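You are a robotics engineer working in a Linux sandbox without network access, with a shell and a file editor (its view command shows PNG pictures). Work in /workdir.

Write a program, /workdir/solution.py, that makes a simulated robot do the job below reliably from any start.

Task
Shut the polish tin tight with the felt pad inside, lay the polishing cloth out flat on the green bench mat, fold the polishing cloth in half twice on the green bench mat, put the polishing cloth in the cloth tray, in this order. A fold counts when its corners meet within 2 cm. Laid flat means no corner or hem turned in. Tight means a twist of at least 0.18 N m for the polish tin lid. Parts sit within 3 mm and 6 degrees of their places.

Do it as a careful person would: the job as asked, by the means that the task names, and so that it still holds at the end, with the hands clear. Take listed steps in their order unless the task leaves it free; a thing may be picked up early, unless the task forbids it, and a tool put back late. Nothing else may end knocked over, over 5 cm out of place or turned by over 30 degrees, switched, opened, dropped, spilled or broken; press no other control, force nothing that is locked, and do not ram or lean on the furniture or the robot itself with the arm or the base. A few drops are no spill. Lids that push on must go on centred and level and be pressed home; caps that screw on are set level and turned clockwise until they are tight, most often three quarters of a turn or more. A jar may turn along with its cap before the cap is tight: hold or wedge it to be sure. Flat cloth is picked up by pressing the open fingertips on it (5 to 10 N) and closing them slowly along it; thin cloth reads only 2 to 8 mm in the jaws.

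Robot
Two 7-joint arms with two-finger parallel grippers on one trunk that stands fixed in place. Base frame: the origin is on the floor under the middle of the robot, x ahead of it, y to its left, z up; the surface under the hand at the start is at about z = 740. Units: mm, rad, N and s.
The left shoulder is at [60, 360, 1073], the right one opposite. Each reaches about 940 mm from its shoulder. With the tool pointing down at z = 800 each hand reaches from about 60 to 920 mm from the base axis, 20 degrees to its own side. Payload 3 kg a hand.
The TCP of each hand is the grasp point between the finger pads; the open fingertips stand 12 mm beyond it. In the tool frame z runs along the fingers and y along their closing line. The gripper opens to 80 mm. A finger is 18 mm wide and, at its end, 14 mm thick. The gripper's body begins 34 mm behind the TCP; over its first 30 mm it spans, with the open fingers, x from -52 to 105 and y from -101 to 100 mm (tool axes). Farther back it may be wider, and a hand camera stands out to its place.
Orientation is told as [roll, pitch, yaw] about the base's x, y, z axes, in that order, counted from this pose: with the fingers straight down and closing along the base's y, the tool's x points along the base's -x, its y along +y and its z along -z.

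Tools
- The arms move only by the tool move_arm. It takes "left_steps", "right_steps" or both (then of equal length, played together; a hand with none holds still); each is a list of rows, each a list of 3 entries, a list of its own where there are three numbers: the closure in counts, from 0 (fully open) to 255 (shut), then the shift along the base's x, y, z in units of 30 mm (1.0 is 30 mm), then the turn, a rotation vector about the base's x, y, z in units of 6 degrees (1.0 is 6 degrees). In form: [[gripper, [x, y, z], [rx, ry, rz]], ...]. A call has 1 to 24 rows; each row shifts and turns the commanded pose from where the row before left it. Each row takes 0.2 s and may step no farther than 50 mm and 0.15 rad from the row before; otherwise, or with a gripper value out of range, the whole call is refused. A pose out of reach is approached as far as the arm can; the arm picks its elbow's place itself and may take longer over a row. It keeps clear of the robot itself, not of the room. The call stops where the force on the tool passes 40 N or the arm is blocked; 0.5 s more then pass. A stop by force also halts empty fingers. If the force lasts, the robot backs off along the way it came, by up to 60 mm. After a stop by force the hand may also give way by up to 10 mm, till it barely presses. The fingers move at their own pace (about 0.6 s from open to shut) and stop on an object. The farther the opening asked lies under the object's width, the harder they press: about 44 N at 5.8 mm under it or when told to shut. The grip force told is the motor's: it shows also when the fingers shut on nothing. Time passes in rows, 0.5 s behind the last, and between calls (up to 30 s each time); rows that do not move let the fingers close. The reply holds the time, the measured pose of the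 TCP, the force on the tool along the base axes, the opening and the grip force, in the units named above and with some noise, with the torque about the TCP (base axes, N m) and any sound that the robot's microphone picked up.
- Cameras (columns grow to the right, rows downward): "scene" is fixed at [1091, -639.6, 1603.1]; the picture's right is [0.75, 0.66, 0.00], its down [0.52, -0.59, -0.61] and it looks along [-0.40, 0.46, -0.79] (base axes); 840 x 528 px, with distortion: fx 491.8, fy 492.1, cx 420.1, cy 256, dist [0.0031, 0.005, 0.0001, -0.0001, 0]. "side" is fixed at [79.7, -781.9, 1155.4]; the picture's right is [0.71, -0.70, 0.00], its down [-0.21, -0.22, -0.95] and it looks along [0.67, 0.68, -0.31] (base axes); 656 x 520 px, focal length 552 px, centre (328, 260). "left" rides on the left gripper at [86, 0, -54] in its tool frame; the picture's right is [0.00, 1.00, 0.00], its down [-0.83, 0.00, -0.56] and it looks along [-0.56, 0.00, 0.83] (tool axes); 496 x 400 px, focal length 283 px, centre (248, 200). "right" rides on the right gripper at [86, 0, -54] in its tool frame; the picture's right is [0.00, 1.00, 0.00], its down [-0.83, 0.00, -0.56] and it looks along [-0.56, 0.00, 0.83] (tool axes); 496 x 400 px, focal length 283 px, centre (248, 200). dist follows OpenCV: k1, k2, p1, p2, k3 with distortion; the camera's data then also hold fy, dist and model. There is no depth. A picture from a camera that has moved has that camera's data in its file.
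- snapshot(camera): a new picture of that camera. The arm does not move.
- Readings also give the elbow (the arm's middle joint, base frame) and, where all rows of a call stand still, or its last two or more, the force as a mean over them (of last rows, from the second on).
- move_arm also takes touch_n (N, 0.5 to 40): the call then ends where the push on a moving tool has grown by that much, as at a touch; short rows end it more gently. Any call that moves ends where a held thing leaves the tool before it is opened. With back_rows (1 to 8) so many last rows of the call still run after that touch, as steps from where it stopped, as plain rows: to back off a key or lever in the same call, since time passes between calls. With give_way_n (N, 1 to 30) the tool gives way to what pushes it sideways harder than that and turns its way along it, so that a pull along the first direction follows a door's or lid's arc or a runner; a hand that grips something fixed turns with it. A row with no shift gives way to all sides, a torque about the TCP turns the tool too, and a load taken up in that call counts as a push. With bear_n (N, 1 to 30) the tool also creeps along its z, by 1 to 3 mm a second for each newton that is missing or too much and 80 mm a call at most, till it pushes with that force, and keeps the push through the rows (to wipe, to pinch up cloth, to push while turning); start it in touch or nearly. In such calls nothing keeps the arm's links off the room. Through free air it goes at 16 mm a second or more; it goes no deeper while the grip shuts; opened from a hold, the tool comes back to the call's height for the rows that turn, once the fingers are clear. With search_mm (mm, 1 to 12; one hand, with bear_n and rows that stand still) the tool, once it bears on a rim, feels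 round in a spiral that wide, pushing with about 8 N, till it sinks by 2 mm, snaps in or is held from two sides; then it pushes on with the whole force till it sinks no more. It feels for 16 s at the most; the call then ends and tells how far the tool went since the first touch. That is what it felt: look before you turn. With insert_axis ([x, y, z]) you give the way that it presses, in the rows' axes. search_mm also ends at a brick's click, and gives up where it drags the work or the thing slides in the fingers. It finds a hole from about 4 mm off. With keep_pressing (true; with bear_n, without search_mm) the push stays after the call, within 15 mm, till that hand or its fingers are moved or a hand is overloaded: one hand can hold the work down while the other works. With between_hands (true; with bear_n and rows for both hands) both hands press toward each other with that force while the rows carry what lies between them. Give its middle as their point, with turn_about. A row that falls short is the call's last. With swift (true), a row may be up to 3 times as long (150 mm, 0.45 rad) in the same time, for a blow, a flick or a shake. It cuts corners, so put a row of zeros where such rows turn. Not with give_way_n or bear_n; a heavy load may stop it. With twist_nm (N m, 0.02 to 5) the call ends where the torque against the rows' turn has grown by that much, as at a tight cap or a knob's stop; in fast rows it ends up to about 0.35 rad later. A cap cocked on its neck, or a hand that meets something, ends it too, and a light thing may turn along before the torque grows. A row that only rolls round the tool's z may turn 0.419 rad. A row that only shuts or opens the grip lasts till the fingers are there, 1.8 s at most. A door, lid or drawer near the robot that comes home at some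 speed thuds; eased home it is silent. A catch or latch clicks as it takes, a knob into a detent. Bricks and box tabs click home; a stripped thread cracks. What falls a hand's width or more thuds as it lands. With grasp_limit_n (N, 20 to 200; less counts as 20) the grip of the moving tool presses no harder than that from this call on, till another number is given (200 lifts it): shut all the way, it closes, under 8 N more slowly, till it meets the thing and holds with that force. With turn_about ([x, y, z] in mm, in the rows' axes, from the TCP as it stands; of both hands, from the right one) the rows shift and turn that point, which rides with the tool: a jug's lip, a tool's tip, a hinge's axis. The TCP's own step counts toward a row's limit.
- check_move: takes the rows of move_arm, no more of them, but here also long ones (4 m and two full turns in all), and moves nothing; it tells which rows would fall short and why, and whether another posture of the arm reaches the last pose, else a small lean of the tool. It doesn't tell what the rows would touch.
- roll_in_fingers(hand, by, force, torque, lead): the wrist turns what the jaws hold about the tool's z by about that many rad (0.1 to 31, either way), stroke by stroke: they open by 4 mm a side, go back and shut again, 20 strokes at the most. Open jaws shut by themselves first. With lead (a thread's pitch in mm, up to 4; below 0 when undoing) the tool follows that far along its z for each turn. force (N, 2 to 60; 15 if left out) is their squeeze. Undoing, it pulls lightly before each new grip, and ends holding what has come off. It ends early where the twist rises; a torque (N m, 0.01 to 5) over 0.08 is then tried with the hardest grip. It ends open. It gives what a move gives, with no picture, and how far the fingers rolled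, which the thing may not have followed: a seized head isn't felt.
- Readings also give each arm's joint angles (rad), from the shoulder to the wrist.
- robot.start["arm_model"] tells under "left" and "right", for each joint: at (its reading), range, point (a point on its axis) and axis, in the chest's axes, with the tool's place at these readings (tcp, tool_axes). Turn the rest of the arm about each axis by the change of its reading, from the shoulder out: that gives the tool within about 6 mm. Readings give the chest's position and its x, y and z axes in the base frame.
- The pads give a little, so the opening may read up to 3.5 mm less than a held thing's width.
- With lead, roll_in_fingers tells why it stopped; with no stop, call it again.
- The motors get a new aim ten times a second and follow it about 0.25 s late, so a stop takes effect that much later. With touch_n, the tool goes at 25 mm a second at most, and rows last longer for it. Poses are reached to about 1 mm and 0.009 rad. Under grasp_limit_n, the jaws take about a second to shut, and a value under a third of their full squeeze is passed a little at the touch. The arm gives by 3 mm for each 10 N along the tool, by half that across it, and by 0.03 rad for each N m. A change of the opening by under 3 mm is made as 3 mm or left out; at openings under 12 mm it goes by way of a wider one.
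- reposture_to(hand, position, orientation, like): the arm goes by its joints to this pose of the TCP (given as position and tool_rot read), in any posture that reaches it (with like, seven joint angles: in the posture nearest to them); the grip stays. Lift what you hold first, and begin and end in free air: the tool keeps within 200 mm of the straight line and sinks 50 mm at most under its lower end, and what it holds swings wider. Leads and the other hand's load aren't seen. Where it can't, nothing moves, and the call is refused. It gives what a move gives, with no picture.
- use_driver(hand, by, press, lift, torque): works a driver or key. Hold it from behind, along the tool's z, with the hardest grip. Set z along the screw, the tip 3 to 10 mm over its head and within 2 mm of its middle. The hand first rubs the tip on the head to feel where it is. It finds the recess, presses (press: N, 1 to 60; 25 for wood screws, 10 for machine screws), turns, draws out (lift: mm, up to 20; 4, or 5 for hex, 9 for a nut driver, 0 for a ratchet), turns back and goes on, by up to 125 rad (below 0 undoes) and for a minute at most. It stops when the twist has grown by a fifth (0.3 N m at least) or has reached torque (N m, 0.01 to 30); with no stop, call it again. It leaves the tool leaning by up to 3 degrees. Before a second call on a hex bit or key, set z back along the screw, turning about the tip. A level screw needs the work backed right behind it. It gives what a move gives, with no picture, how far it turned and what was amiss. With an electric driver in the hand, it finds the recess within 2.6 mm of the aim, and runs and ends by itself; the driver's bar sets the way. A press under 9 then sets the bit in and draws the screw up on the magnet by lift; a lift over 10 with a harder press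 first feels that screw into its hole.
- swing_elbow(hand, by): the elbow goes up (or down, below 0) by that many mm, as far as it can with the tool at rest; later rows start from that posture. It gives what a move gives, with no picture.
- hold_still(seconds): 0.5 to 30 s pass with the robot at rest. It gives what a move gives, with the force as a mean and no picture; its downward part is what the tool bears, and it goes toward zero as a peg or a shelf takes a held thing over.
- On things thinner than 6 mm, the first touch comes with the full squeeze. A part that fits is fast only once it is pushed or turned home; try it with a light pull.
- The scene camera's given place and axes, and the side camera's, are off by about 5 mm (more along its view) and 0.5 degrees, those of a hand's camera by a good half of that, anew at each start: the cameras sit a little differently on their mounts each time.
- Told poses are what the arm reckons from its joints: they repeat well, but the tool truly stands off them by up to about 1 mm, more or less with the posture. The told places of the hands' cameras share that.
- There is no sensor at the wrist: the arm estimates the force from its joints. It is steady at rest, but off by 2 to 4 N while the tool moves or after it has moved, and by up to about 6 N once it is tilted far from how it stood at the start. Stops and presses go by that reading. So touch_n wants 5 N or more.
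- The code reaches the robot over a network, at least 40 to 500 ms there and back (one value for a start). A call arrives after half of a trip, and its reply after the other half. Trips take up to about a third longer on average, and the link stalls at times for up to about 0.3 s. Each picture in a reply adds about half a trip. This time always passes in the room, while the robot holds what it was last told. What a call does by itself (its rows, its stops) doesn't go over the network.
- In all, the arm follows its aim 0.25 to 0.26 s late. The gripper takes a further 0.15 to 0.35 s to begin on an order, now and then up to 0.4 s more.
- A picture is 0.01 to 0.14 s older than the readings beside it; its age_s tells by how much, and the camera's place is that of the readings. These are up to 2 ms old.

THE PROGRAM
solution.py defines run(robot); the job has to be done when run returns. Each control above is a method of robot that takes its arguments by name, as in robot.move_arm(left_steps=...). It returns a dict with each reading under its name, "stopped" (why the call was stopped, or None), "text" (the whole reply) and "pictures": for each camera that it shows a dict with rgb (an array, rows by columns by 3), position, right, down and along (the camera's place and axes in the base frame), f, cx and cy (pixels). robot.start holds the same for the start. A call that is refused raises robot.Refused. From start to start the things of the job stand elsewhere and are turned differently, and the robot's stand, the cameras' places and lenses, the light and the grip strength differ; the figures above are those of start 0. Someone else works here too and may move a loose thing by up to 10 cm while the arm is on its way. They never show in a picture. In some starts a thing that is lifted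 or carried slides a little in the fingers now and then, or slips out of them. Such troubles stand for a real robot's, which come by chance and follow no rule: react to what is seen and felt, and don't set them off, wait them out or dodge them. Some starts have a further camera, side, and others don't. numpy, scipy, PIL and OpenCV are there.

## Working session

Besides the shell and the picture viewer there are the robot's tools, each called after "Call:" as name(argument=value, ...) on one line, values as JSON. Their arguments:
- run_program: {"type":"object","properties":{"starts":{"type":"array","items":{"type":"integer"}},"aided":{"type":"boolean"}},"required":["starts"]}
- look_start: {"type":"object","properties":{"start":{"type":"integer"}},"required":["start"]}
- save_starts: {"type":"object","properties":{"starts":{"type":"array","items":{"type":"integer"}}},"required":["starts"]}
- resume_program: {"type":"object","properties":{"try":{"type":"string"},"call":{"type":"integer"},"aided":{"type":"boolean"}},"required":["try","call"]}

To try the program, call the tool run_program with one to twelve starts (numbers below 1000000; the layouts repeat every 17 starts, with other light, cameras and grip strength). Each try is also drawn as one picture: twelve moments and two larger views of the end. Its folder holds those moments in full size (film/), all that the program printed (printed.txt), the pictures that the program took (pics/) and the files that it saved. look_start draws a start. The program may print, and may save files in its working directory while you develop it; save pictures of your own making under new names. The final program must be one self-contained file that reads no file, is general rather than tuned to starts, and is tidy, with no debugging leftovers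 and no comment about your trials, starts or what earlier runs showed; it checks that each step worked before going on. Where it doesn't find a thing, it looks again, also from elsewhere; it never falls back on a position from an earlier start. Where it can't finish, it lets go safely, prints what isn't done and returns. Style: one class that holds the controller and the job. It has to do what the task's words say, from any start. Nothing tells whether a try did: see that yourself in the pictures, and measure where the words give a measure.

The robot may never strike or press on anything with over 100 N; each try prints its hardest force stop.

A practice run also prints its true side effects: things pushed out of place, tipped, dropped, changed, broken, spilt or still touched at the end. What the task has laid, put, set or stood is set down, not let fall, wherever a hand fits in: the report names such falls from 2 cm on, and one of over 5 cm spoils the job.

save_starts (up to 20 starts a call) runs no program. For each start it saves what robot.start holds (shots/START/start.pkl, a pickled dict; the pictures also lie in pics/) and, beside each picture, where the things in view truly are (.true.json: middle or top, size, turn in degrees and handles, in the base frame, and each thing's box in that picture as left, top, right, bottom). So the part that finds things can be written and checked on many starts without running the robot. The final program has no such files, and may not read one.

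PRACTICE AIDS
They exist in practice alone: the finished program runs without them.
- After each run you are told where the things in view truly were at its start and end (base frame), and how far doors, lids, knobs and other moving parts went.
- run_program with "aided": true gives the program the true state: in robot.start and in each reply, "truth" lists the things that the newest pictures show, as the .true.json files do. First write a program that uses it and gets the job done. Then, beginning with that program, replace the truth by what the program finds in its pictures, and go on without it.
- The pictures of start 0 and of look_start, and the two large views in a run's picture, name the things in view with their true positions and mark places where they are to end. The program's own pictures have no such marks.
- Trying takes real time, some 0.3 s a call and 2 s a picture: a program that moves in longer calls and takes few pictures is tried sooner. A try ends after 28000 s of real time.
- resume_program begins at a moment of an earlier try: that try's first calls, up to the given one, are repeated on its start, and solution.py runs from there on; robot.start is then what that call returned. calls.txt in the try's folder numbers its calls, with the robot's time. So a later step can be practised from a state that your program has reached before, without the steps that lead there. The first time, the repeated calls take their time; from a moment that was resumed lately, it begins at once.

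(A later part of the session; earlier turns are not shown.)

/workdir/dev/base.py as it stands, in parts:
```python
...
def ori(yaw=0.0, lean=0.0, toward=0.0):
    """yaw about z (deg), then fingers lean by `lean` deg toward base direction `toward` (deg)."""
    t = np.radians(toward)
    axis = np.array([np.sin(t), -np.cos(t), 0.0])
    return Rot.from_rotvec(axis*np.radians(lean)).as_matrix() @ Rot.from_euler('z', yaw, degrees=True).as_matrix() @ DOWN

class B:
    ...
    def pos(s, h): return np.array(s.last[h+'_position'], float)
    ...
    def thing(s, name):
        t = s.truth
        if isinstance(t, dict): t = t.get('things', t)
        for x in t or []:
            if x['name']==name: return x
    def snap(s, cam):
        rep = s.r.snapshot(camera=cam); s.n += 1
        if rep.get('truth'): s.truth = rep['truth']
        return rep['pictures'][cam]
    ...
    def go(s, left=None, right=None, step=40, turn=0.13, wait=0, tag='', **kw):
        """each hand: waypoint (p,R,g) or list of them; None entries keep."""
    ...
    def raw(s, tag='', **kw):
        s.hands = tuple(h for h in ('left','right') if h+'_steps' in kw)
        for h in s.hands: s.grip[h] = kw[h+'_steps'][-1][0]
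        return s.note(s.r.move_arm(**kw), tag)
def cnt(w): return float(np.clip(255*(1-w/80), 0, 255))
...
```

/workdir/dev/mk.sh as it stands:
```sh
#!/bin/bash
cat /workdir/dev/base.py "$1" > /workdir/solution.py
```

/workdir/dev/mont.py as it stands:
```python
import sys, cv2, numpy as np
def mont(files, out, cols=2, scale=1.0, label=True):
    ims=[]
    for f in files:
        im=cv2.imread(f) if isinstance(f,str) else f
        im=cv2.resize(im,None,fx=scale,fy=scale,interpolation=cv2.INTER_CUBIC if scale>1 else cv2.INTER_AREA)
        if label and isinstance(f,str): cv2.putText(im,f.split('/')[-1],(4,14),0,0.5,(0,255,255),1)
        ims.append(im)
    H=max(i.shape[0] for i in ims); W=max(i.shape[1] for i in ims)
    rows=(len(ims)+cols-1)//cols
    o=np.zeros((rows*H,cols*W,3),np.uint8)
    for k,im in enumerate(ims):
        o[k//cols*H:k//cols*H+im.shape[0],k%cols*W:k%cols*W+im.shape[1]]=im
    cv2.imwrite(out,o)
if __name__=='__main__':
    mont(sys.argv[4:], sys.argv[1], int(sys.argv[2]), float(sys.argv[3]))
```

View /workdir/v/m.png

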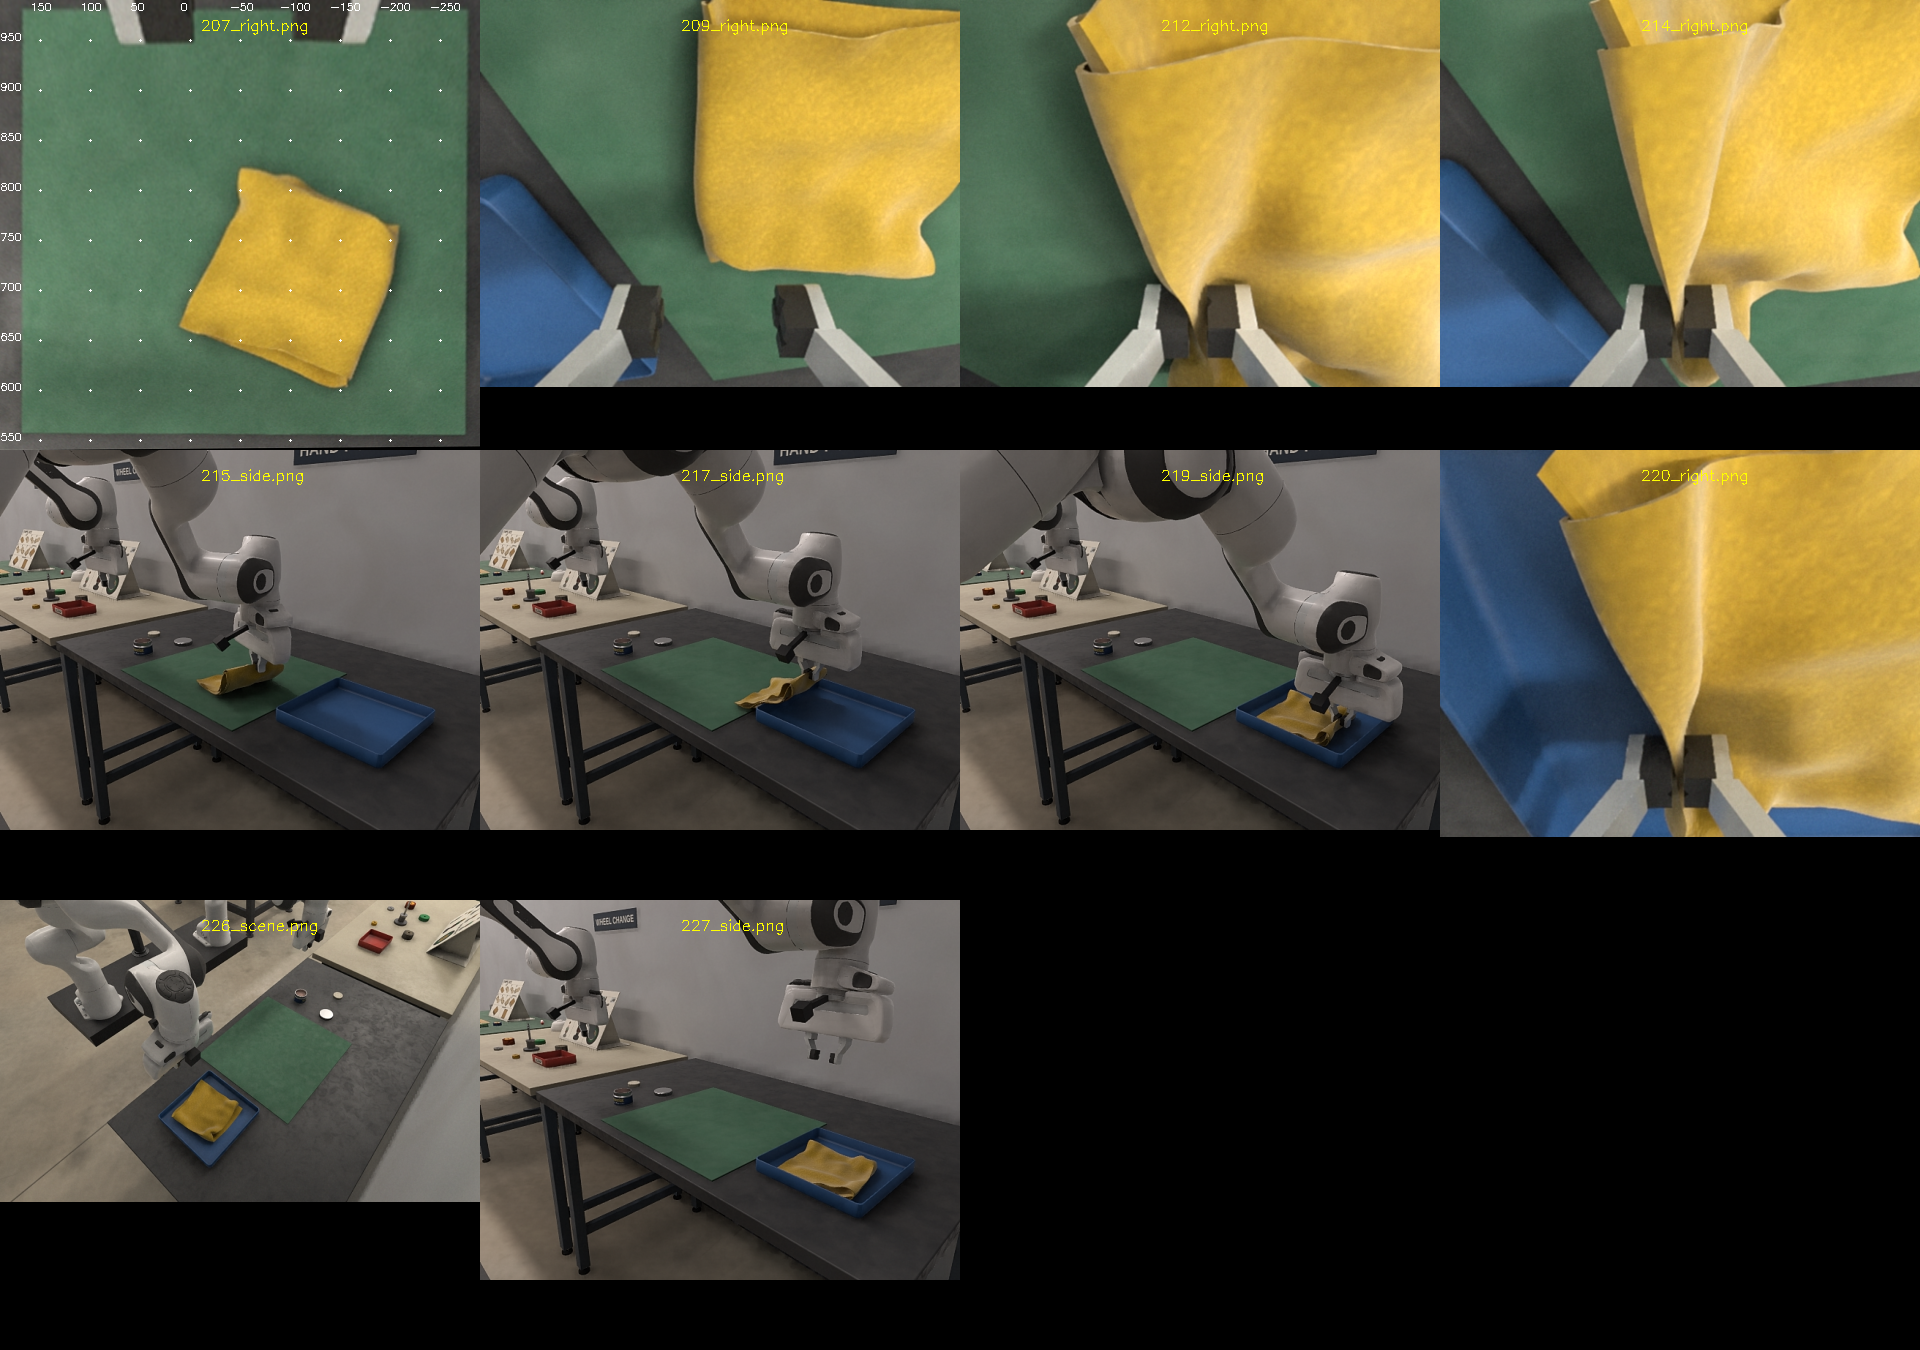

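```bash
cd /workdir/dev && cat > e33.py <<'EOF'
def run(robot):
    b = B(robot)
    T={n:np.array(b.thing(n)['centre']) for n in ('polish tin','felt pad','polish tin lid')}
    tin,pad,lid=[T[n][:2] for n in T]
    def st():
        b.snap('left'); b.snap('scene')
        print('   ',[(n,b.thing(n) and (b.thing(n)['centre'],b.thing(n)['yaw'],b.thing(n)['tilt'],{k:v for k,v in b.thing(n).items() if k not in('name','centre','yaw','tilt','box','size','foot_top_z')})) for n in T])
    R=ori(0)
    b.go(left=([700,300,930],ori(0,-10),0)); b.snap('left')
    b.go(left=([*pad,830],R,cnt(62))); b.snap('left')
    b.go(left=([*pad,758],R,cnt(62)),step=20)
    b.raw(left_steps=[[255,Z,Z]],grasp_limit_n=20)
    b.go(left=[([*pad,850],R,255),([*tin,850],R,255)],step=30); st()
    b.go(left=([*tin,794],R,255),step=10,touch_n=6)
    b.raw(left_steps=[[cnt(52),Z,Z]])
    b.go(left=([*tin,860],R,None)); st()
    b.go(left=([*lid,830],R,0)); b.snap('left')
    b.go(left=([*lid,755],R,0),step=20)
    b.raw(left_steps=[[255,Z,Z]],grasp_limit_n=30)
    b.go(left=[([*lid,850],R,255),([*tin,850],ori(60),255)],step=30); st()
    b.go(left=([*tin,802],ori(60),255),step=20)
    b.go(left=([*tin,780],ori(60),255),step=2,touch_n=6); st()
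    for k in range(3):
        b.raw(left_steps=[[255,Z,Z]]*2+[[255,Z,[0,0,-1.5]]]*10,bear_n=15,twist_nm=0.3,grasp_limit_n=200); st()
        if b.last['stopped']: break
EOF
./mk.sh e33.py
```

```text
(no output)
```

Call:
run_program(starts=[0], aided=true)

```text
start 0: the program ran to its end; ended at 37 s after 34 calls; force stops 0; side effects: polish tin is still touched; polish pad is still touched; picture: runs/039_start0/film.png
truly, at the start (base frame, mm): polish tin middle [675.0, 250.0, 760.0], turned -78.0 degrees; felt pad middle [795.0, 379.0, 746.0], turned -65.0 degrees; polish tin lid middle [816.0, 239.0, 746.0], turned -101.0 degrees; polishing cloth middle [765.0, -29.0, 759.0], its own corners [[660.0, 30.0, 745.0], [696.0, -147.0, 745.0], [853.0, -97.0, 745.0], [822.0, 87.0, 745.0]], 33% lying open; green bench mat top [765.0, -50.0, 744.0], turned -90.0 degrees; cloth tray top [765.0, -415.0, 744.0], turned -90.0 degrees; cloth tray middle [765.0, -415.0, 755.0], turned -90.0 degrees
truly, at the end (base frame, mm): polish tin middle [686.0, 243.0, 760.0], turned 153.0 degrees; felt pad middle [683.0, 242.0, 773.0], turned 80.0 degrees; polish tin lid middle [815.0, 240.0, 746.0], turned -101.0 degrees; polishing cloth middle [765.0, -29.0, 759.0], its own corners [[660.0, 30.0, 745.0], [696.0, -147.0, 745.0], [853.0, -97.0, 745.0], [822.0, 87.0, 745.0]], 33% lying open; green bench mat top [765.0, -50.0, 744.0], turned -90.0 degrees; cloth tray top [765.0, -415.0, 744.0], turned -90.0 degrees; cloth tray middle [765.0, -415.0, 755.0], turned -90.0 degrees
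=[0.3, -0.6, 0.3] M=[0.03, -0.1, -0.01] w=51.6 ff=0.1
    [('polish tin', ([675.0, 250.0, 760.0], -78.0, 0, {})), ('felt pad', ([675.0, 249.0, 773.0], -66.0, 0, {})), ('polish tin lid', ([816.0, 239.0, 746.0], -101.0, 0, {}))]
[15]  t=16.2 real=13 stop=None
     l p=[815.1, 238.4, 829.7] r=[0.002, 0.0, -0.004] F=[0.3, -0.6, 0.5] M=[0.04, 0.02, 0.21] w=79.6 ff=0.1
[17]  t=17.7 real=14 stop=None
     l p=[816.7, 238.8, 756.3] r=[0.002, -0.003, -0.003] F=[-0.1, -0.6, 0.9] M=[-0.04, -0.07, 0.12] w=79.6 ff=0.0
[18]  t=19.4 real=15 stop=None
     l p=[816.6, 239.0, 755.8] r=[0.002, -0.003, 0.005] F=[0.4, -0.4, 1.0] M=[-0.03, -0.05, 0.07] w=56.9 ff=28.9
[19]  t=21.6 real=16 stop=stopped in row 5 (left hand): the held thing left the tool; the comman
     l p=[810.1, 239.8, 849.0] r=[-0.004, 0.003, 0.035] F=[0.6, -1.1, 1.0] M=[0.03, 0.0, -0.07] w=18.4 ff=0.1
    [('polish tin', ([675.0, 250.0, 760.0], -78.0, 0, {})), ('felt pad', ([675.0, 249.0, 773.0], -66.0, 0, {})), ('polish tin lid', ([815.0, 240.0, 746.0], -101.0, 0, {}))]
[22]  t=24.1 real=20 stop=None
     l p=[674.8, 250.7, 801.9] r=[-0.006, -0.002, 1.052] F=[0.2, 0.4, 1.6] M=[-0.02, -0.06, 0.03] w=0.0 ff=33.8
[23]  t=26.2 real=21 stop=stopped in row 8 (left hand): the force on the tool changed by as much
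     l p=[675.1, 250.1, 791.5] r=[-0.002, 0.0, 1.047] F=[-0.1, 1.0, 0.7] M=[-0.1, -0.06, 0.21] w=0.0 ff=34.2
    [('polish tin', ([675.0, 250.0, 760.0], -78.0, 0, {})), ('felt pad', ([675.0, 249.0, 773.0], -66.0, 0, {})), ('polish tin lid', ([815.0, 240.0, 746.0], -101.0, 0, {}))]
[26]  t=29.5 real=25 stop=None
     l p=[677.2, 247.6, 791.2] r=[0.003, -0.009, -0.523] F=[1.0, -2.3, 15.1] M=[-0.05, 0.14, 0.12] w=0.0 ff=33.9
    [('polish tin', ([675.0, 251.0, 760.0], -87.0, 0, {})), ('felt pad', ([676.0, 249.0, 773.0], -134.0, 0, {})), ('polish tin lid', ([815.0, 240.0, 746.0], -101.0, 0, {}))]
[29]  t=33.6 real=29 stop=None
     l p=[676.4, 248.7, 791.2] r=[0.009, 0.0, -2.093] F=[0.1, -4.2, 15.7] M=[0.21, 0.0, 0.11] w=0.0 ff=34.1
    [('polish tin', ([681.0, 257.0, 760.0], -119.0, 0, {})), ('felt pad', ([682.0, 255.0, 773.0], 170.0, 0, {})), ('polish tin lid', ([815.0, 240.0, 746.0], -101.0, 0, {}))]
[32]  t=36.8 real=33 stop=None
     l p=[676.4, 249.0, 791.1] r=[0.004, 0.005, 2.611] F=[0.5, -3.2, 13.6] M=[0.31, 0.0, 0.04] w=0.0 ff=34.3
    [('polish tin', ([686.0, 243.0, 760.0], 153.0, 0, {})), ('felt pad', ([683.0, 242.0, 773.0], 80.0, 0, {})), ('polish tin lid', ([815.0, 240.0, 746.0], -101.0, 0, {}))]
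```

```bash
cd /workdir && cat $(ls -d runs/* | tail -1)/printed.txt
```

```text
[1]  t=1.4 real=1 stop=None
     l p=[700.2, 299.7, 929.9] r=[0.0, 0.178, 0.0] F=[-1.1, -2.0, 1.8] M=[0.05, -0.19, 0.13] w=80.0 ff=0.2
[3]  t=2.9 real=2 stop=None
     l p=[795.2, 378.8, 830.1] r=[-0.005, 0.002, -0.003] F=[-1.0, -1.5, 1.8] M=[0.08, -0.2, 0.09] w=61.9 ff=0.2
[5]  t=4.4 real=3 stop=None
     l p=[794.7, 379.8, 758.4] r=[0.002, -0.005, -0.004] F=[0.1, -0.7, 2.3] M=[0.02, -0.05, -0.01] w=61.9 ff=0.1
[6]  t=6.6 real=4 stop=None
     l p=[794.7, 379.8, 757.7] r=[0.002, -0.005, 0.005] F=[-0.6, 0.1, 1.5] M=[-0.05, -0.14, 0.04] w=40.8 ff=17.0
[7]  t=9.2 real=6 stop=None
     l p=[675.3, 250.1, 850.8] r=[0.003, -0.005, -0.002] F=[0.4, 0.0, 0.2] M=[0.0, 0.0, 0.07] w=40.8 ff=17.2
    [('polish tin', ([675.0, 250.0, 760.0], -78.0, 0, {})), ('felt pad', ([676.0, 249.0, 839.0], -66.0, 0, {})), ('polish tin lid', ([816.0, 239.0, 746.0], -101.0, 0, {}))]
[10]  t=12.4 real=9 stop=None
     l p=[674.9, 249.8, 793.5] r=[-0.003, 0.003, -0.003] F=[-0.3, -0.6, 1.8] M=[-0.02, -0.02, 0.11] w=40.6 ff=21.6
[11]  t=13.4 real=10 stop=None
     l p=[674.9, 249.8, 793.4] r=[-0.003, 0.003, -0.003] F=[-0.2, -0.5, 1.9] M=[-0.04, -0.03, 0.1] w=51.6 ff=0.1
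[12]  t=14.4 real=10 stop=None
     l p=[675.1, 250.3, 859.4] r=[0.002, 0.005, 0.005] F=[0.3, -0.6, 0.3] M=[0.03, -0.1, -0.01] w=51.6 ff=0.1
    [('polish tin', ([675.0, 250.0, 760.0], -78.0, 0, {})), ('felt pad', ([675.0, 249.0, 773.0], -66.0, 0, {})), ('polish tin lid', ([816.0, 239.0, 746.0], -101.0, 0, {}))]
[15]  t=16.2 real=13 stop=None
     l p=[815.1, 238.4, 829.7] r=[0.002, 0.0, -0.004] F=[0.3, -0.6, 0.5] M=[0.04, 0.02, 0.21] w=79.6 ff=0.1
[17]  t=17.7 real=14 stop=None
     l p=[816.7, 238.8, 756.3] r=[0.002, -0.003, -0.003] F=[-0.1, -0.6, 0.9] M=[-0.04, -0.07, 0.12] w=79.6 ff=0.0
[18]  t=19.4 real=15 stop=None
     l p=[816.6, 239.0, 755.8] r=[0.002, -0.003, 0.005] F=[0.4, -0.4, 1.0] M=[-0.03, -0.05, 0.07] w=56.9 ff=28.9
[19]  t=21.6 real=16 stop=stopped in row 5 (left hand): the held thing left the tool; the comman
     l p=[810.1, 239.8, 849.0] r=[-0.004, 0.003, 0.035] F=[0.6, -1.1, 1.0] M=[0.03, 0.0, -0.07] w=18.4 ff=0.1
    [('polish tin', ([675.0, 250.0, 760.0], -78.0, 0, {})), ('felt pad', ([675.0, 249.0, 773.0], -66.0, 0, {})), ('polish tin lid', ([815.0, 240.0, 746.0], -101.0, 0, {}))]
[22]  t=24.1 real=20 stop=None
     l p=[674.8, 250.7, 801.9] r=[-0.006, -0.002, 1.052] F=[0.2, 0.4, 1.6] M=[-0.02, -0.06, 0.03] w=0.0 ff=33.8
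[23]  t=26.2 real=21 stop=stopped in row 8 (left hand): the force on the tool changed by as much
     l p=[675.1, 250.1, 791.5] r=[-0.002, 0.0, 1.047] F=[-0.1, 1.0, 0.7] M=[-0.1, -0.06, 0.21] w=0.0 ff=34.2
    [('polish tin', ([675.0, 250.0, 760.0], -78.0, 0, {})), ('felt pad', ([675.0, 249.0, 773.0], -66.0, 0, {})), ('polish tin lid', ([815.0, 240.0, 746.0], -101.0, 0, {}))]
[26]  t=29.5 real=25 stop=None
     l p=[677.2, 247.6, 791.2] r=[0.003, -0.009, -0.523] F=[1.0, -2.3, 15.1] M=[-0.05, 0.14, 0.12] w=0.0 ff=33.9
    [('polish tin', ([675.0, 251.0, 760.0], -87.0, 0, {})), ('felt pad', ([676.0, 249.0, 773.0], -134.0, 0, {})), ('polish tin lid', ([815.0, 240.0, 746.0], -101.0, 0, {}))]
[29]  t=33.6 real=29 stop=None
     l p=[676.4, 248.7, 791.2] r=[0.009, 0.0, -2.093] F=[0.1, -4.2, 15.7] M=[0.21, 0.0, 0.11] w=0.0 ff=34.1
    [('polish tin', ([681.0, 257.0, 760.0], -119.0, 0, {})), ('felt pad', ([682.0, 255.0, 773.0], 170.0, 0, {})), ('polish tin lid', ([815.0, 240.0, 746.0], -101.0, 0, {}))]
[32]  t=36.8 real=33 stop=None
     l p=[676.4, 249.0, 791.1] r=[0.004, 0.005, 2.611] F=[0.5, -3.2, 13.6] M=[0.31, 0.0, 0.04] w=0.0 ff=34.3
    [('polish tin', ([686.0, 243.0, 760.0], 153.0, 0, {})), ('felt pad', ([683.0, 242.0, 773.0], 80.0, 0, {})), ('polish tin lid', ([815.0, 240.0, 746.0], -101.0, 0, {}))]
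```

```bash
cd /workdir/dev && ls ../runs/039_start0/pics/*left.png; python3 mont.py ../v/m.png 3 1.2 $(ls ../runs/039_start0/pics/*left.png | sed -n 2,7p); cat ../runs/039_start0/calls.txt | head -22 | tr '\n' ';'
```

```text
../runs/039_start0/pics/000_left.png
../runs/039_start0/pics/002_left.png
../runs/039_start0/pics/004_left.png
../runs/039_start0/pics/009_left.png
../runs/039_start0/pics/014_left.png
../runs/039_start0/pics/017_left.png
../runs/039_start0/pics/022_left.png
../runs/039_start0/pics/026_left.png
../runs/039_start0/pics/029_left.png
../runs/039_start0/pics/032_left.png
../runs/039_start0/pics/035_left.png
1 1.4 s move_arm;2 1.5 s snapshot;3 2.9 s move_arm;4 3.0 s snapshot;5 4.4 s move_arm;6 6.6 s move_arm;7 9.2 s move_arm;8 9.3 s snapshot;9 9.4 s snapshot;10 12.4 s move_arm;11 13.4 s move_arm;12 14.4 s move_arm;13 14.4 s snapshot;14 14.6 s snapshot;15 16.2 s move_arm;16 16.2 s snapshot;17 17.7 s move_arm;18 19.4 s move_arm;19 21.6 s move_arm;20 21.7 s snapshot;21 21.8 s snapshot;22 24.1 s move_arm;
```

View /workdir/v/m.png

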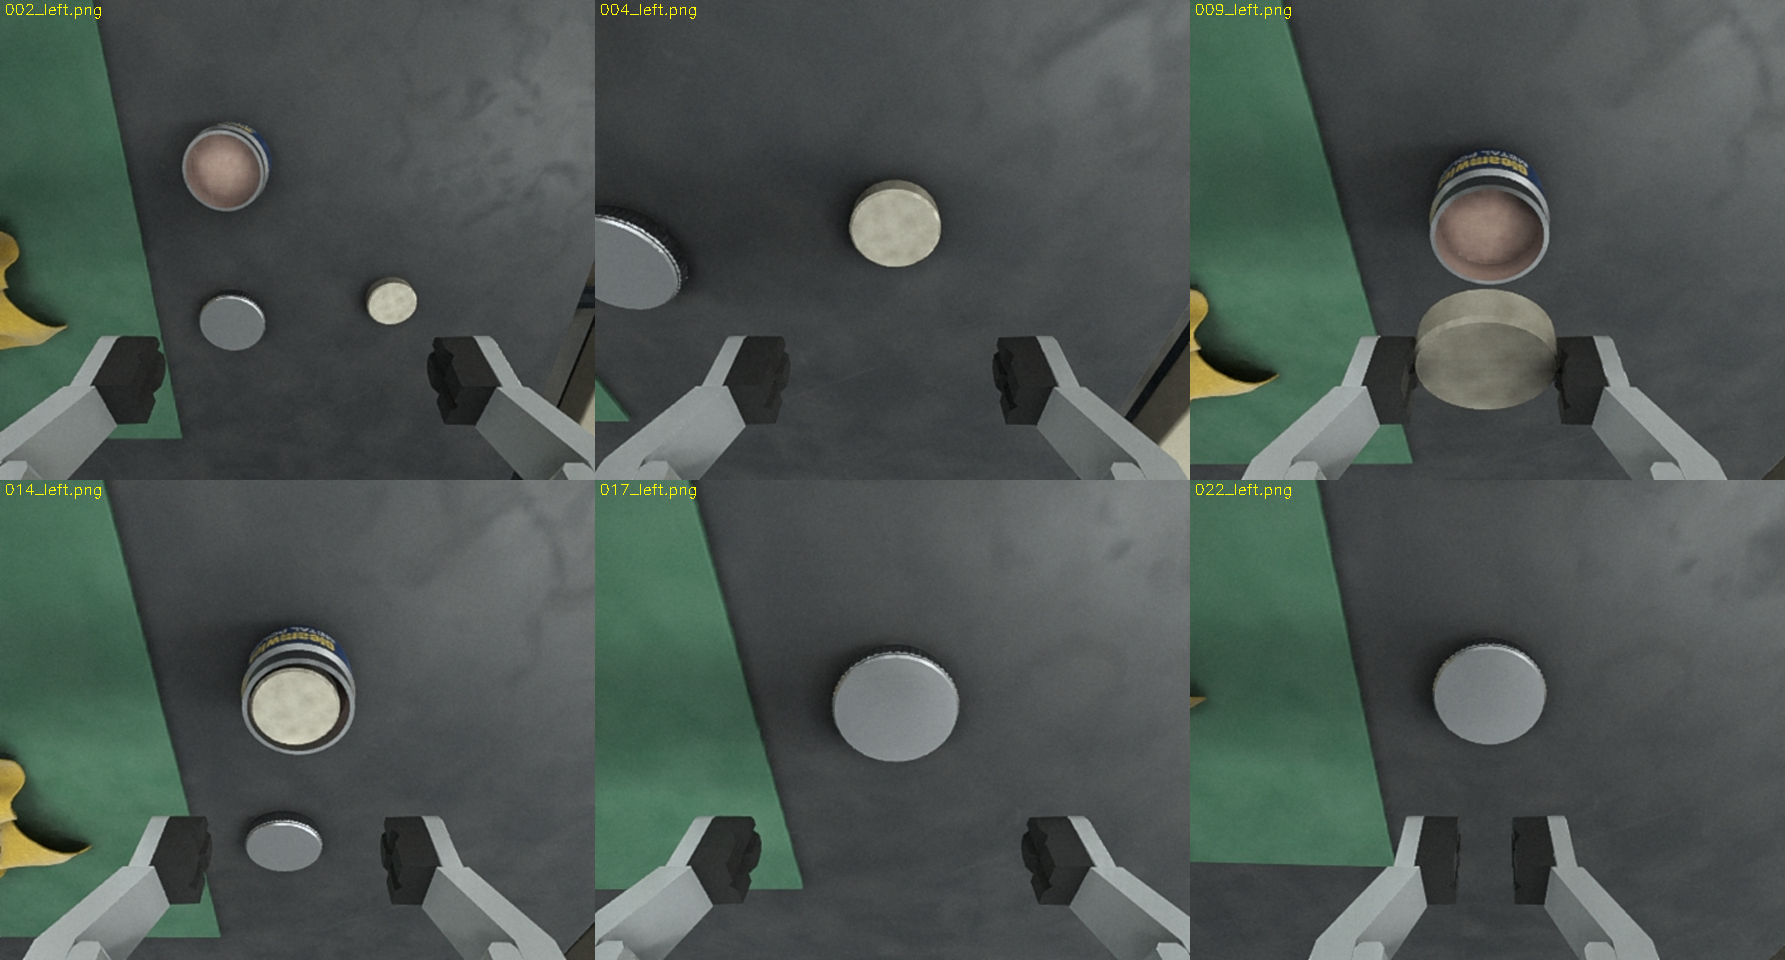

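```bash
cd /workdir/dev && cat > e34.py <<'EOF'
def run(robot):
    b = B(robot)
    T=('polish tin','felt pad','polish tin lid')
    tin,lid=np.array([675,250.]),np.array([816,239.])
    def st():
        b.snap('left'); b.snap('scene')
        print('   ',[(n,b.thing(n) and (b.thing(n)['centre'],b.thing(n)['yaw'],b.thing(n)['tilt'],{k:v for k,v in b.thing(n).items() if k not in('name','centre','yaw','tilt','box','size','foot_top_z')})) for n in T])
    R=ori(0)
    b.go(left=([*lid,754],R,0),step=20,wait=1)
    b.raw(left_steps=[[255,Z,Z]],grasp_limit_n=200)
    b.go(left=[([*lid,850],R,255),([*tin,850],ori(90),255)],step=30); st()
    if b.last['left_grip_width']<50: return
    b.go(left=([*tin,802],ori(90),255),step=20)
    b.go(left=([*tin,775],ori(90),255),step=2,touch_n=6); st()
    for k in range(3):
        b.raw(left_steps=[[255,Z,Z]]*2+[[255,Z,[0,0,-1.4]]]*11,bear_n=15,twist_nm=0.3,grasp_limit_n=200); st()
        if b.last['stopped']: break
EOF
./mk.sh e34.py
```

```text
(no output)
```

Call:
resume_program(try="runs/039_start0", call=15, aided=true)

```text
start 0: the program ran to its end; ended at 21 s after 5 calls; force stops 0; side effects: none; picture: runs/040_start0/film.png
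truly, at the start (base frame, mm): polish tin middle [675.0, 250.0, 760.0], turned -78.0 degrees; felt pad middle [795.0, 379.0, 746.0], turned -65.0 degrees; polish tin lid middle [816.0, 239.0, 746.0], turned -101.0 degrees; polishing cloth middle [765.0, -29.0, 759.0], its own corners [[660.0, 30.0, 745.0], [696.0, -147.0, 745.0], [853.0, -97.0, 745.0], [822.0, 87.0, 745.0]], 33% lying open; green bench mat top [765.0, -50.0, 744.0], turned -90.0 degrees; cloth tray top [765.0, -415.0, 744.0], turned -90.0 degrees; cloth tray middle [765.0, -415.0, 755.0], turned -90.0 degrees
truly, at the end (base frame, mm): polish tin middle [675.0, 250.0, 760.0], turned -78.0 degrees; felt pad middle [675.0, 249.0, 773.0], turned -66.0 degrees; polish tin lid middle [789.0, 241.0, 746.0], turned -100.0 degrees; polishing cloth middle [765.0, -29.0, 759.0], its own corners [[660.0, 30.0, 745.0], [696.0, -147.0, 745.0], [853.0, -97.0, 745.0], [822.0, 87.0, 745.0]], 33% lying open; green bench mat top [765.0, -50.0, 744.0], turned -90.0 degrees; cloth tray top [765.0, -415.0, 744.0], turned -90.0 degrees; cloth tray middle [765.0, -415.0, 755.0], turned -90.0 degrees
[1]  t=17.7 real=1 stop=None
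     l p=[816.9, 238.8, 754.8] r=[0.002, -0.004, -0.003] F=[0.8, -0.3, 1.7] M=[-0.02, -0.02, 0.1] w=79.6 ff=0.0
[2]  t=19.4 real=2 stop=None
     l p=[816.9, 238.7, 754.6] r=[0.002, -0.004, -0.003] F=[0.8, -0.3, 1.9] M=[-0.03, -0.01, 0.1] w=56.9 ff=44.3
[3]  t=20.9 real=3 stop=stopped in row 5 (left hand): the held thing left the tool; the comman
     l p=[811.6, 240.5, 849.2] r=[-0.008, 0.002, 0.043] F=[1.1, -1.3, 0.3] M=[0.12, 0.03, 0.12] w=3.8 ff=0.0
    [('polish tin', ([675.0, 250.0, 760.0], -78.0, 0, {})), ('felt pad', ([675.0, 249.0, 773.0], -66.0, 0, {})), ('polish tin lid', ([789.0, 241.0, 746.0], -100.0, 0, {}))]
```

```bash
cd /workdir && cat $(ls -d runs/* | tail -1)/printed.txt
```

```text
[1]  t=17.7 real=1 stop=None
     l p=[816.9, 238.8, 754.8] r=[0.002, -0.004, -0.003] F=[0.8, -0.3, 1.7] M=[-0.02, -0.02, 0.1] w=79.6 ff=0.0
[2]  t=19.4 real=2 stop=None
     l p=[816.9, 238.7, 754.6] r=[0.002, -0.004, -0.003] F=[0.8, -0.3, 1.9] M=[-0.03, -0.01, 0.1] w=56.9 ff=44.3
[3]  t=20.9 real=3 stop=stopped in row 5 (left hand): the held thing left the tool; the comman
     l p=[811.6, 240.5, 849.2] r=[-0.008, 0.002, 0.043] F=[1.1, -1.3, 0.3] M=[0.12, 0.03, 0.12] w=3.8 ff=0.0
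    [('polish tin', ([675.0, 250.0, 760.0], -78.0, 0, {})), ('felt pad', ([675.0, 249.0, 773.0], -66.0, 0, {})), ('polish tin lid', ([789.0, 241.0, 746.0], -100.0, 0, {}))]
```

```bash
cd /workdir/dev && python3 - <<'EOF'
s=open('e34.py').read()
s=s.replace("    R=ori(0)\n","    R=ori(0); b.snap('left'); lid=np.array(b.thing('polish tin lid')['centre'][:2]); b.go(left=([*lid,830],R,0))\n")
open('e35.py','w').write(s)
EOF
./mk.sh e35.py
```

```text
(no output)
```

Call:
resume_program(try="runs/040_start0", call=20, aided=true)

```text
start 0: the program ran to its end; ended at 51 s after 20 calls; force stops 0; side effects: polish tin is still touched; picture: runs/041_start0/film.png
truly, at the start (base frame, mm): polish tin middle [675.0, 250.0, 760.0], turned -78.0 degrees; felt pad middle [795.0, 379.0, 746.0], turned -65.0 degrees; polish tin lid middle [816.0, 239.0, 746.0], turned -101.0 degrees; polishing cloth middle [765.0, -29.0, 759.0], its own corners [[660.0, 30.0, 745.0], [696.0, -147.0, 745.0], [853.0, -97.0, 745.0], [822.0, 87.0, 745.0]], 33% lying open; green bench mat top [765.0, -50.0, 744.0], turned -90.0 degrees; cloth tray top [765.0, -415.0, 744.0], turned -90.0 degrees; cloth tray middle [765.0, -415.0, 755.0], turned -90.0 degrees
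truly, at the end (base frame, mm): polish tin middle [677.0, 249.0, 760.0], turned 94.0 degrees; felt pad middle [677.0, 250.0, 773.0], turned 106.0 degrees; polish tin lid middle [677.0, 249.0, 780.0], turned 153.0 degrees; polishing cloth middle [765.0, -29.0, 759.0], its own corners [[660.0, 30.0, 745.0], [696.0, -147.0, 745.0], [853.0, -97.0, 745.0], [822.0, 87.0, 745.0]], 33% lying open; green bench mat top [765.0, -50.0, 744.0], turned -90.0 degrees; cloth tray top [765.0, -415.0, 744.0], turned -90.0 degrees; cloth tray middle [765.0, -415.0, 755.0], turned -90.0 degrees
[2]  t=27.0 real=3 stop=None
     l p=[675.4, 248.7, 831.3] r=[-0.003, 0.0, -0.002] F=[-0.4, -0.3, 0.9] M=[-0.04, -0.06, 0.0] w=80.0 ff=0.1
[3]  t=28.6 real=4 stop=None
     l p=[675.1, 249.1, 753.6] r=[-0.004, 0.004, 0.002] F=[-0.3, -1.4, 1.4] M=[0.1, -0.09, 0.08] w=80.0 ff=0.2
[4]  t=30.3 real=5 stop=None
     l p=[675.1, 249.1, 753.6] r=[-0.004, 0.004, 0.002] F=[0.0, -2.1, 1.9] M=[0.19, -0.07, 0.08] w=55.4 ff=44.2
[5]  t=34.3 real=10 stop=None
     l p=[675.6, 249.5, 850.6] r=[0.004, 0.0, 1.567] F=[0.2, -0.8, -1.0] M=[0.05, -0.02, 0.05] w=55.4 ff=43.1
    [('polish tin', ([674.0, 249.0, 856.0], 11.0, 1, {})), ('felt pad', ([676.0, 250.0, 869.0], 24.0, 1, {})), ('polish tin lid', ([675.0, 249.0, 876.0], 71.0, 1, {}))]
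[8]  t=35.8 real=13 stop=None
     l p=[674.7, 250.7, 801.8] r=[0.003, 0.0, 1.574] F=[-0.9, -0.7, 0.4] M=[-0.09, -0.12, 0.15] w=55.4 ff=44.0
[9]  t=39.1 real=15 stop=None
     l p=[674.7, 250.2, 774.9] r=[-0.003, 0.0, 1.574] F=[0.1, -0.7, 0.2] M=[0.03, -0.02, 0.15] w=55.4 ff=44.0
    [('polish tin', ([674.0, 249.0, 781.0], 12.0, 0, {})), ('felt pad', ([675.0, 250.0, 794.0], 24.0, 0, {})), ('polish tin lid', ([674.0, 249.0, 801.0], 71.0, 0, {}))]
[12]  t=42.6 real=19 stop=None
     l p=[677.4, 249.5, 753.6] r=[-0.005, -0.007, -0.042] F=[0.7, -2.2, 13.7] M=[0.17, -0.06, 0.2] w=55.2 ff=44.3
    [('polish tin', ([676.0, 249.0, 760.0], -81.0, 0, {})), ('felt pad', ([677.0, 248.0, 773.0], -69.0, 0, {})), ('polish tin lid', ([676.0, 249.0, 780.0], -22.0, 0, {}))]
[15]  t=46.1 real=24 stop=None
     l p=[676.6, 248.2, 753.5] r=[0.0, -0.004, -1.654] F=[0.2, -3.8, 12.9] M=[0.03, 0.24, 0.16] w=55.2 ff=44.2
    [('polish tin', ([676.0, 248.0, 760.0], -173.0, 0, {})), ('felt pad', ([675.0, 247.0, 773.0], -161.0, 0, {})), ('polish tin lid', ([676.0, 248.0, 780.0], -114.0, 0, {}))]
[18]  t=51.1 real=30 stop=None
     l p=[677.2, 249.1, 753.4] r=[-0.004, 0.007, 3.014] F=[4.7, -2.8, 11.2] M=[-0.06, -0.02, 0.16] w=55.2 ff=43.8
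    [('polish tin', ([677.0, 249.0, 760.0], 94.0, 0, {})), ('felt pad', ([677.0, 250.0, 773.0], 106.0, 0, {})), ('polish tin lid', ([677.0, 249.0, 780.0], 153.0, 0, {}))]
```

```bash
cd /workdir && cat $(ls -d runs/* | tail -1)/printed.txt
```

```text
[2]  t=27.0 real=3 stop=None
     l p=[675.4, 248.7, 831.3] r=[-0.003, 0.0, -0.002] F=[-0.4, -0.3, 0.9] M=[-0.04, -0.06, 0.0] w=80.0 ff=0.1
[3]  t=28.6 real=4 stop=None
     l p=[675.1, 249.1, 753.6] r=[-0.004, 0.004, 0.002] F=[-0.3, -1.4, 1.4] M=[0.1, -0.09, 0.08] w=80.0 ff=0.2
[4]  t=30.3 real=5 stop=None
     l p=[675.1, 249.1, 753.6] r=[-0.004, 0.004, 0.002] F=[0.0, -2.1, 1.9] M=[0.19, -0.07, 0.08] w=55.4 ff=44.2
[5]  t=34.3 real=10 stop=None
     l p=[675.6, 249.5, 850.6] r=[0.004, 0.0, 1.567] F=[0.2, -0.8, -1.0] M=[0.05, -0.02, 0.05] w=55.4 ff=43.1
    [('polish tin', ([674.0, 249.0, 856.0], 11.0, 1, {})), ('felt pad', ([676.0, 250.0, 869.0], 24.0, 1, {})), ('polish tin lid', ([675.0, 249.0, 876.0], 71.0, 1, {}))]
[8]  t=35.8 real=13 stop=None
     l p=[674.7, 250.7, 801.8] r=[0.003, 0.0, 1.574] F=[-0.9, -0.7, 0.4] M=[-0.09, -0.12, 0.15] w=55.4 ff=44.0
[9]  t=39.1 real=15 stop=None
     l p=[674.7, 250.2, 774.9] r=[-0.003, 0.0, 1.574] F=[0.1, -0.7, 0.2] M=[0.03, -0.02, 0.15] w=55.4 ff=44.0
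    [('polish tin', ([674.0, 249.0, 781.0], 12.0, 0, {})), ('felt pad', ([675.0, 250.0, 794.0], 24.0, 0, {})), ('polish tin lid', ([674.0, 249.0, 801.0], 71.0, 0, {}))]
[12]  t=42.6 real=19 stop=None
     l p=[677.4, 249.5, 753.6] r=[-0.005, -0.007, -0.042] F=[0.7, -2.2, 13.7] M=[0.17, -0.06, 0.2] w=55.2 ff=44.3
    [('polish tin', ([676.0, 249.0, 760.0], -81.0, 0, {})), ('felt pad', ([677.0, 248.0, 773.0], -69.0, 0, {})), ('polish tin lid', ([676.0, 249.0, 780.0], -22.0, 0, {}))]
[15]  t=46.1 real=24 stop=None
     l p=[676.6, 248.2, 753.5] r=[0.0, -0.004, -1.654] F=[0.2, -3.8, 12.9] M=[0.03, 0.24, 0.16] w=55.2 ff=44.2
    [('polish tin', ([676.0, 248.0, 760.0], -173.0, 0, {})), ('felt pad', ([675.0, 247.0, 773.0], -161.0, 0, {})), ('polish tin lid', ([676.0, 248.0, 780.0], -114.0, 0, {}))]
[18]  t=51.1 real=30 stop=None
     l p=[677.2, 249.1, 753.4] r=[-0.004, 0.007, 3.014] F=[4.7, -2.8, 11.2] M=[-0.06, -0.02, 0.16] w=55.2 ff=43.8
    [('polish tin', ([677.0, 249.0, 760.0], 94.0, 0, {})), ('felt pad', ([677.0, 250.0, 773.0], 106.0, 0, {})), ('polish tin lid', ([677.0, 249.0, 780.0], 153.0, 0, {}))]
```

```bash
cd /workdir/dev && cat > e35.py <<'EOF'
def run(robot):
    b = B(robot)
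    T=('polish tin','felt pad','polish tin lid')
    tin,lid=np.array([675,250.]),np.array([816,239.])
    def st():
        b.snap('left')
        print('   ',[(n,b.thing(n) and (b.thing(n)['centre'],b.thing(n)['yaw'],b.thing(n)['tilt'],{k:v for k,v in b.thing(n).items() if k not in('name','centre','yaw','tilt','box','size','foot_top_z')})) for n in T])
    R=ori(0)
    for k in range(3):
        b.go(left=([*lid,830],R,0)); st(); lid=np.array(b.thing('polish tin lid')['centre'][:2])
        b.go(left=[([*lid,800],R,0),([*lid,754],R,0)],step=20,wait=1)
        b.raw(left_steps=[[255,Z,Z]],grasp_limit_n=200)
        b.go(left=[([*lid,810],R,255),([*tin,820],ori(90),255)],step=30); st()
        if b.last['left_grip_width']>50: break
    b.go(left=([*tin,800],ori(90),255),step=20)
    b.go(left=([*tin,775],ori(90),255),step=2,touch_n=6); st()
    for k in range(3):
        b.raw(left_steps=[[255,Z,Z]]*2+[[255,Z,[0,0,-1.4]]]*11,bear_n=15,twist_nm=0.3,grasp_limit_n=200); st()
        if b.last['stopped']: break
EOF
./mk.sh e35.py
```

```text
(no output)
```

Call:
resume_program(try="runs/039_start0", call=15, aided=true)

```text
start 0: the program ran to its end; ended at 38 s after 15 calls; force stops 0; side effects: polish lid is still touched; picture: runs/042_start0/film.png
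truly, at the start (base frame, mm): polish tin middle [675.0, 250.0, 760.0], turned -78.0 degrees; felt pad middle [795.0, 379.0, 746.0], turned -65.0 degrees; polish tin lid middle [816.0, 239.0, 746.0], turned -101.0 degrees; polishing cloth middle [765.0, -29.0, 759.0], its own corners [[660.0, 30.0, 745.0], [696.0, -147.0, 745.0], [853.0, -97.0, 745.0], [822.0, 87.0, 745.0]], 33% lying open; green bench mat top [765.0, -50.0, 744.0], turned -90.0 degrees; cloth tray top [765.0, -415.0, 744.0], turned -90.0 degrees; cloth tray middle [765.0, -415.0, 755.0], turned -90.0 degrees
truly, at the end (base frame, mm): polish tin middle [677.0, 249.0, 760.0], turned -81.0 degrees; felt pad middle [677.0, 247.0, 773.0], turned -69.0 degrees; polish tin lid middle [677.0, 249.0, 777.0], turned 73.0 degrees; polishing cloth middle [765.0, -29.0, 759.0], its own corners [[660.0, 30.0, 745.0], [696.0, -147.0, 745.0], [853.0, -97.0, 745.0], [822.0, 87.0, 745.0]], 33% lying open; green bench mat top [765.0, -50.0, 744.0], turned -90.0 degrees; cloth tray top [765.0, -415.0, 744.0], turned -90.0 degrees; cloth tray middle [765.0, -415.0, 755.0], turned -90.0 degrees
[1]  t=16.9 real=0 stop=None
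     l p=[817.1, 239.0, 830.6] r=[0.002, -0.004, -0.003] F=[-1.0, -0.8, -0.1] M=[-0.01, -0.07, 0.1] w=79.6 ff=0.0
    [('polish tin', ([675.0, 250.0, 760.0], -78.0, 0, {})), ('felt pad', ([675.0, 249.0, 773.0], -66.0, 0, {})), ('polish tin lid', ([816.0, 239.0, 746.0], -101.0, 0, {}))]
[3]  t=18.9 real=2 stop=None
     l p=[815.8, 239.1, 754.4] r=[-0.003, 0.004, 0.005] F=[0.1, -1.6, 2.1] M=[0.04, -0.04, 0.08] w=79.6 ff=0.1
[4]  t=20.6 real=3 stop=None
     l p=[815.8, 239.1, 754.4] r=[-0.003, 0.002, 0.005] F=[0.0, -1.6, 2.0] M=[0.03, -0.04, 0.09] w=56.9 ff=43.8
[5]  t=24.2 real=6 stop=None
     l p=[675.4, 249.4, 820.8] r=[0.002, -0.003, 1.564] F=[1.1, 0.1, 1.5] M=[0.0, 0.04, 0.07] w=56.9 ff=44.2
    [('polish tin', ([675.0, 250.0, 760.0], -78.0, 0, {})), ('felt pad', ([675.0, 249.0, 773.0], -66.0, 0, {})), ('polish tin lid', ([675.0, 249.0, 813.0], -11.0, 1, {}))]
[7]  t=25.3 real=7 stop=None
     l p=[674.9, 250.0, 799.7] r=[-0.003, 0.002, 1.571] F=[0.3, -1.8, 1.5] M=[0.13, -0.02, 0.14] w=56.9 ff=43.6
[8]  t=27.8 real=9 stop=stopped in row 9 (left hand): the force on the tool changed by as much
     l p=[675.6, 250.4, 787.6] r=[-0.003, 0.004, 1.571] F=[-0.5, -0.4, 1.1] M=[-0.08, -0.06, 0.13] w=56.9 ff=44.1
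    [('polish tin', ([675.0, 250.0, 760.0], -78.0, 0, {})), ('felt pad', ([675.0, 248.0, 773.0], -66.0, 0, {})), ('polish tin lid', ([675.0, 250.0, 780.0], -11.0, 0, {}))]
[10]  t=31.2 real=13 stop=None
     l p=[676.5, 250.5, 786.1] r=[-0.001, -0.003, -0.035] F=[-3.9, 0.5, 13.7] M=[0.1, -0.13, 0.05] w=56.9 ff=44.3
    [('polish tin', ([676.0, 250.0, 760.0], -79.0, 0, {})), ('felt pad', ([677.0, 248.0, 773.0], -67.0, 0, {})), ('polish tin lid', ([676.0, 250.0, 779.0], -103.0, 0, {}))]
[12]  t=34.5 real=17 stop=None
     l p=[676.9, 249.7, 784.9] r=[0.003, 0.002, -1.653] F=[-1.8, 0.2, 16.3] M=[0.02, 0.07, 0.08] w=56.9 ff=44.2
    [('polish tin', ([677.0, 249.0, 760.0], -81.0, 0, {})), ('felt pad', ([677.0, 247.0, 773.0], -69.0, 0, {})), ('polish tin lid', ([677.0, 249.0, 778.0], 165.0, 0, {}))]
[14]  t=37.9 real=22 stop=None
     l p=[677.5, 249.3, 783.6] r=[-0.002, 0.007, 3.027] F=[1.0, -0.4, 15.0] M=[-0.17, 0.08, 0.01] w=56.9 ff=43.6
    [('polish tin', ([677.0, 249.0, 760.0], -81.0, 0, {})), ('felt pad', ([677.0, 247.0, 773.0], -69.0, 0, {})), ('polish tin lid', ([677.0, 249.0, 777.0], 73.0, 0, {}))]
```

```bash
cd /workdir/dev && tail -2 ../runs/042_start0/calls.txt; cat > e36.py <<'EOF'
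def run(robot):
    b = B(robot)
    T=('polish tin','felt pad','polish tin lid')
    def st():
        b.snap('left')
        print('   ',[(n,b.thing(n) and (b.thing(n)['centre'],b.thing(n)['yaw'],b.thing(n)['tilt'],{k:v for k,v in b.thing(n).items() if k not in('name','centre','yaw','tilt','box','size','foot_top_z')})) for n in T])
    b.raw(left_steps=[[0,[0,0,0.1],Z]]+[[0,Z,Z]]*3)
    b.raw(left_steps=[[0,Z,[0,0,3]]]*14); print(b.last['left_joint angles'])
    b.raw(left_steps=[[255,Z,Z]])
    for k in range(9):
        b.raw(left_steps=[[255,Z,Z]]*3+[[255,Z,[0,0,-0.5]]]*8,bear_n=25,twist_nm=0.35,grasp_limit_n=200); st()
        if b.last['stopped']: break
    b.raw(left_steps=[[255,Z,Z]]*3+[[255,Z,[0,0,-0.25]]]*8,bear_n=25,twist_nm=0.6,grasp_limit_n=200); st()
    b.raw(left_steps=[[0,[0,0,0.1],Z]]+[[0,Z,Z]]*3)
    b.go(left=(b.pos('left')+[0,0,60],None,None)); st()
EOF
./mk.sh e36.py
```

```text
29 37.9 s move_arm
30 37.9 s snapshot
```

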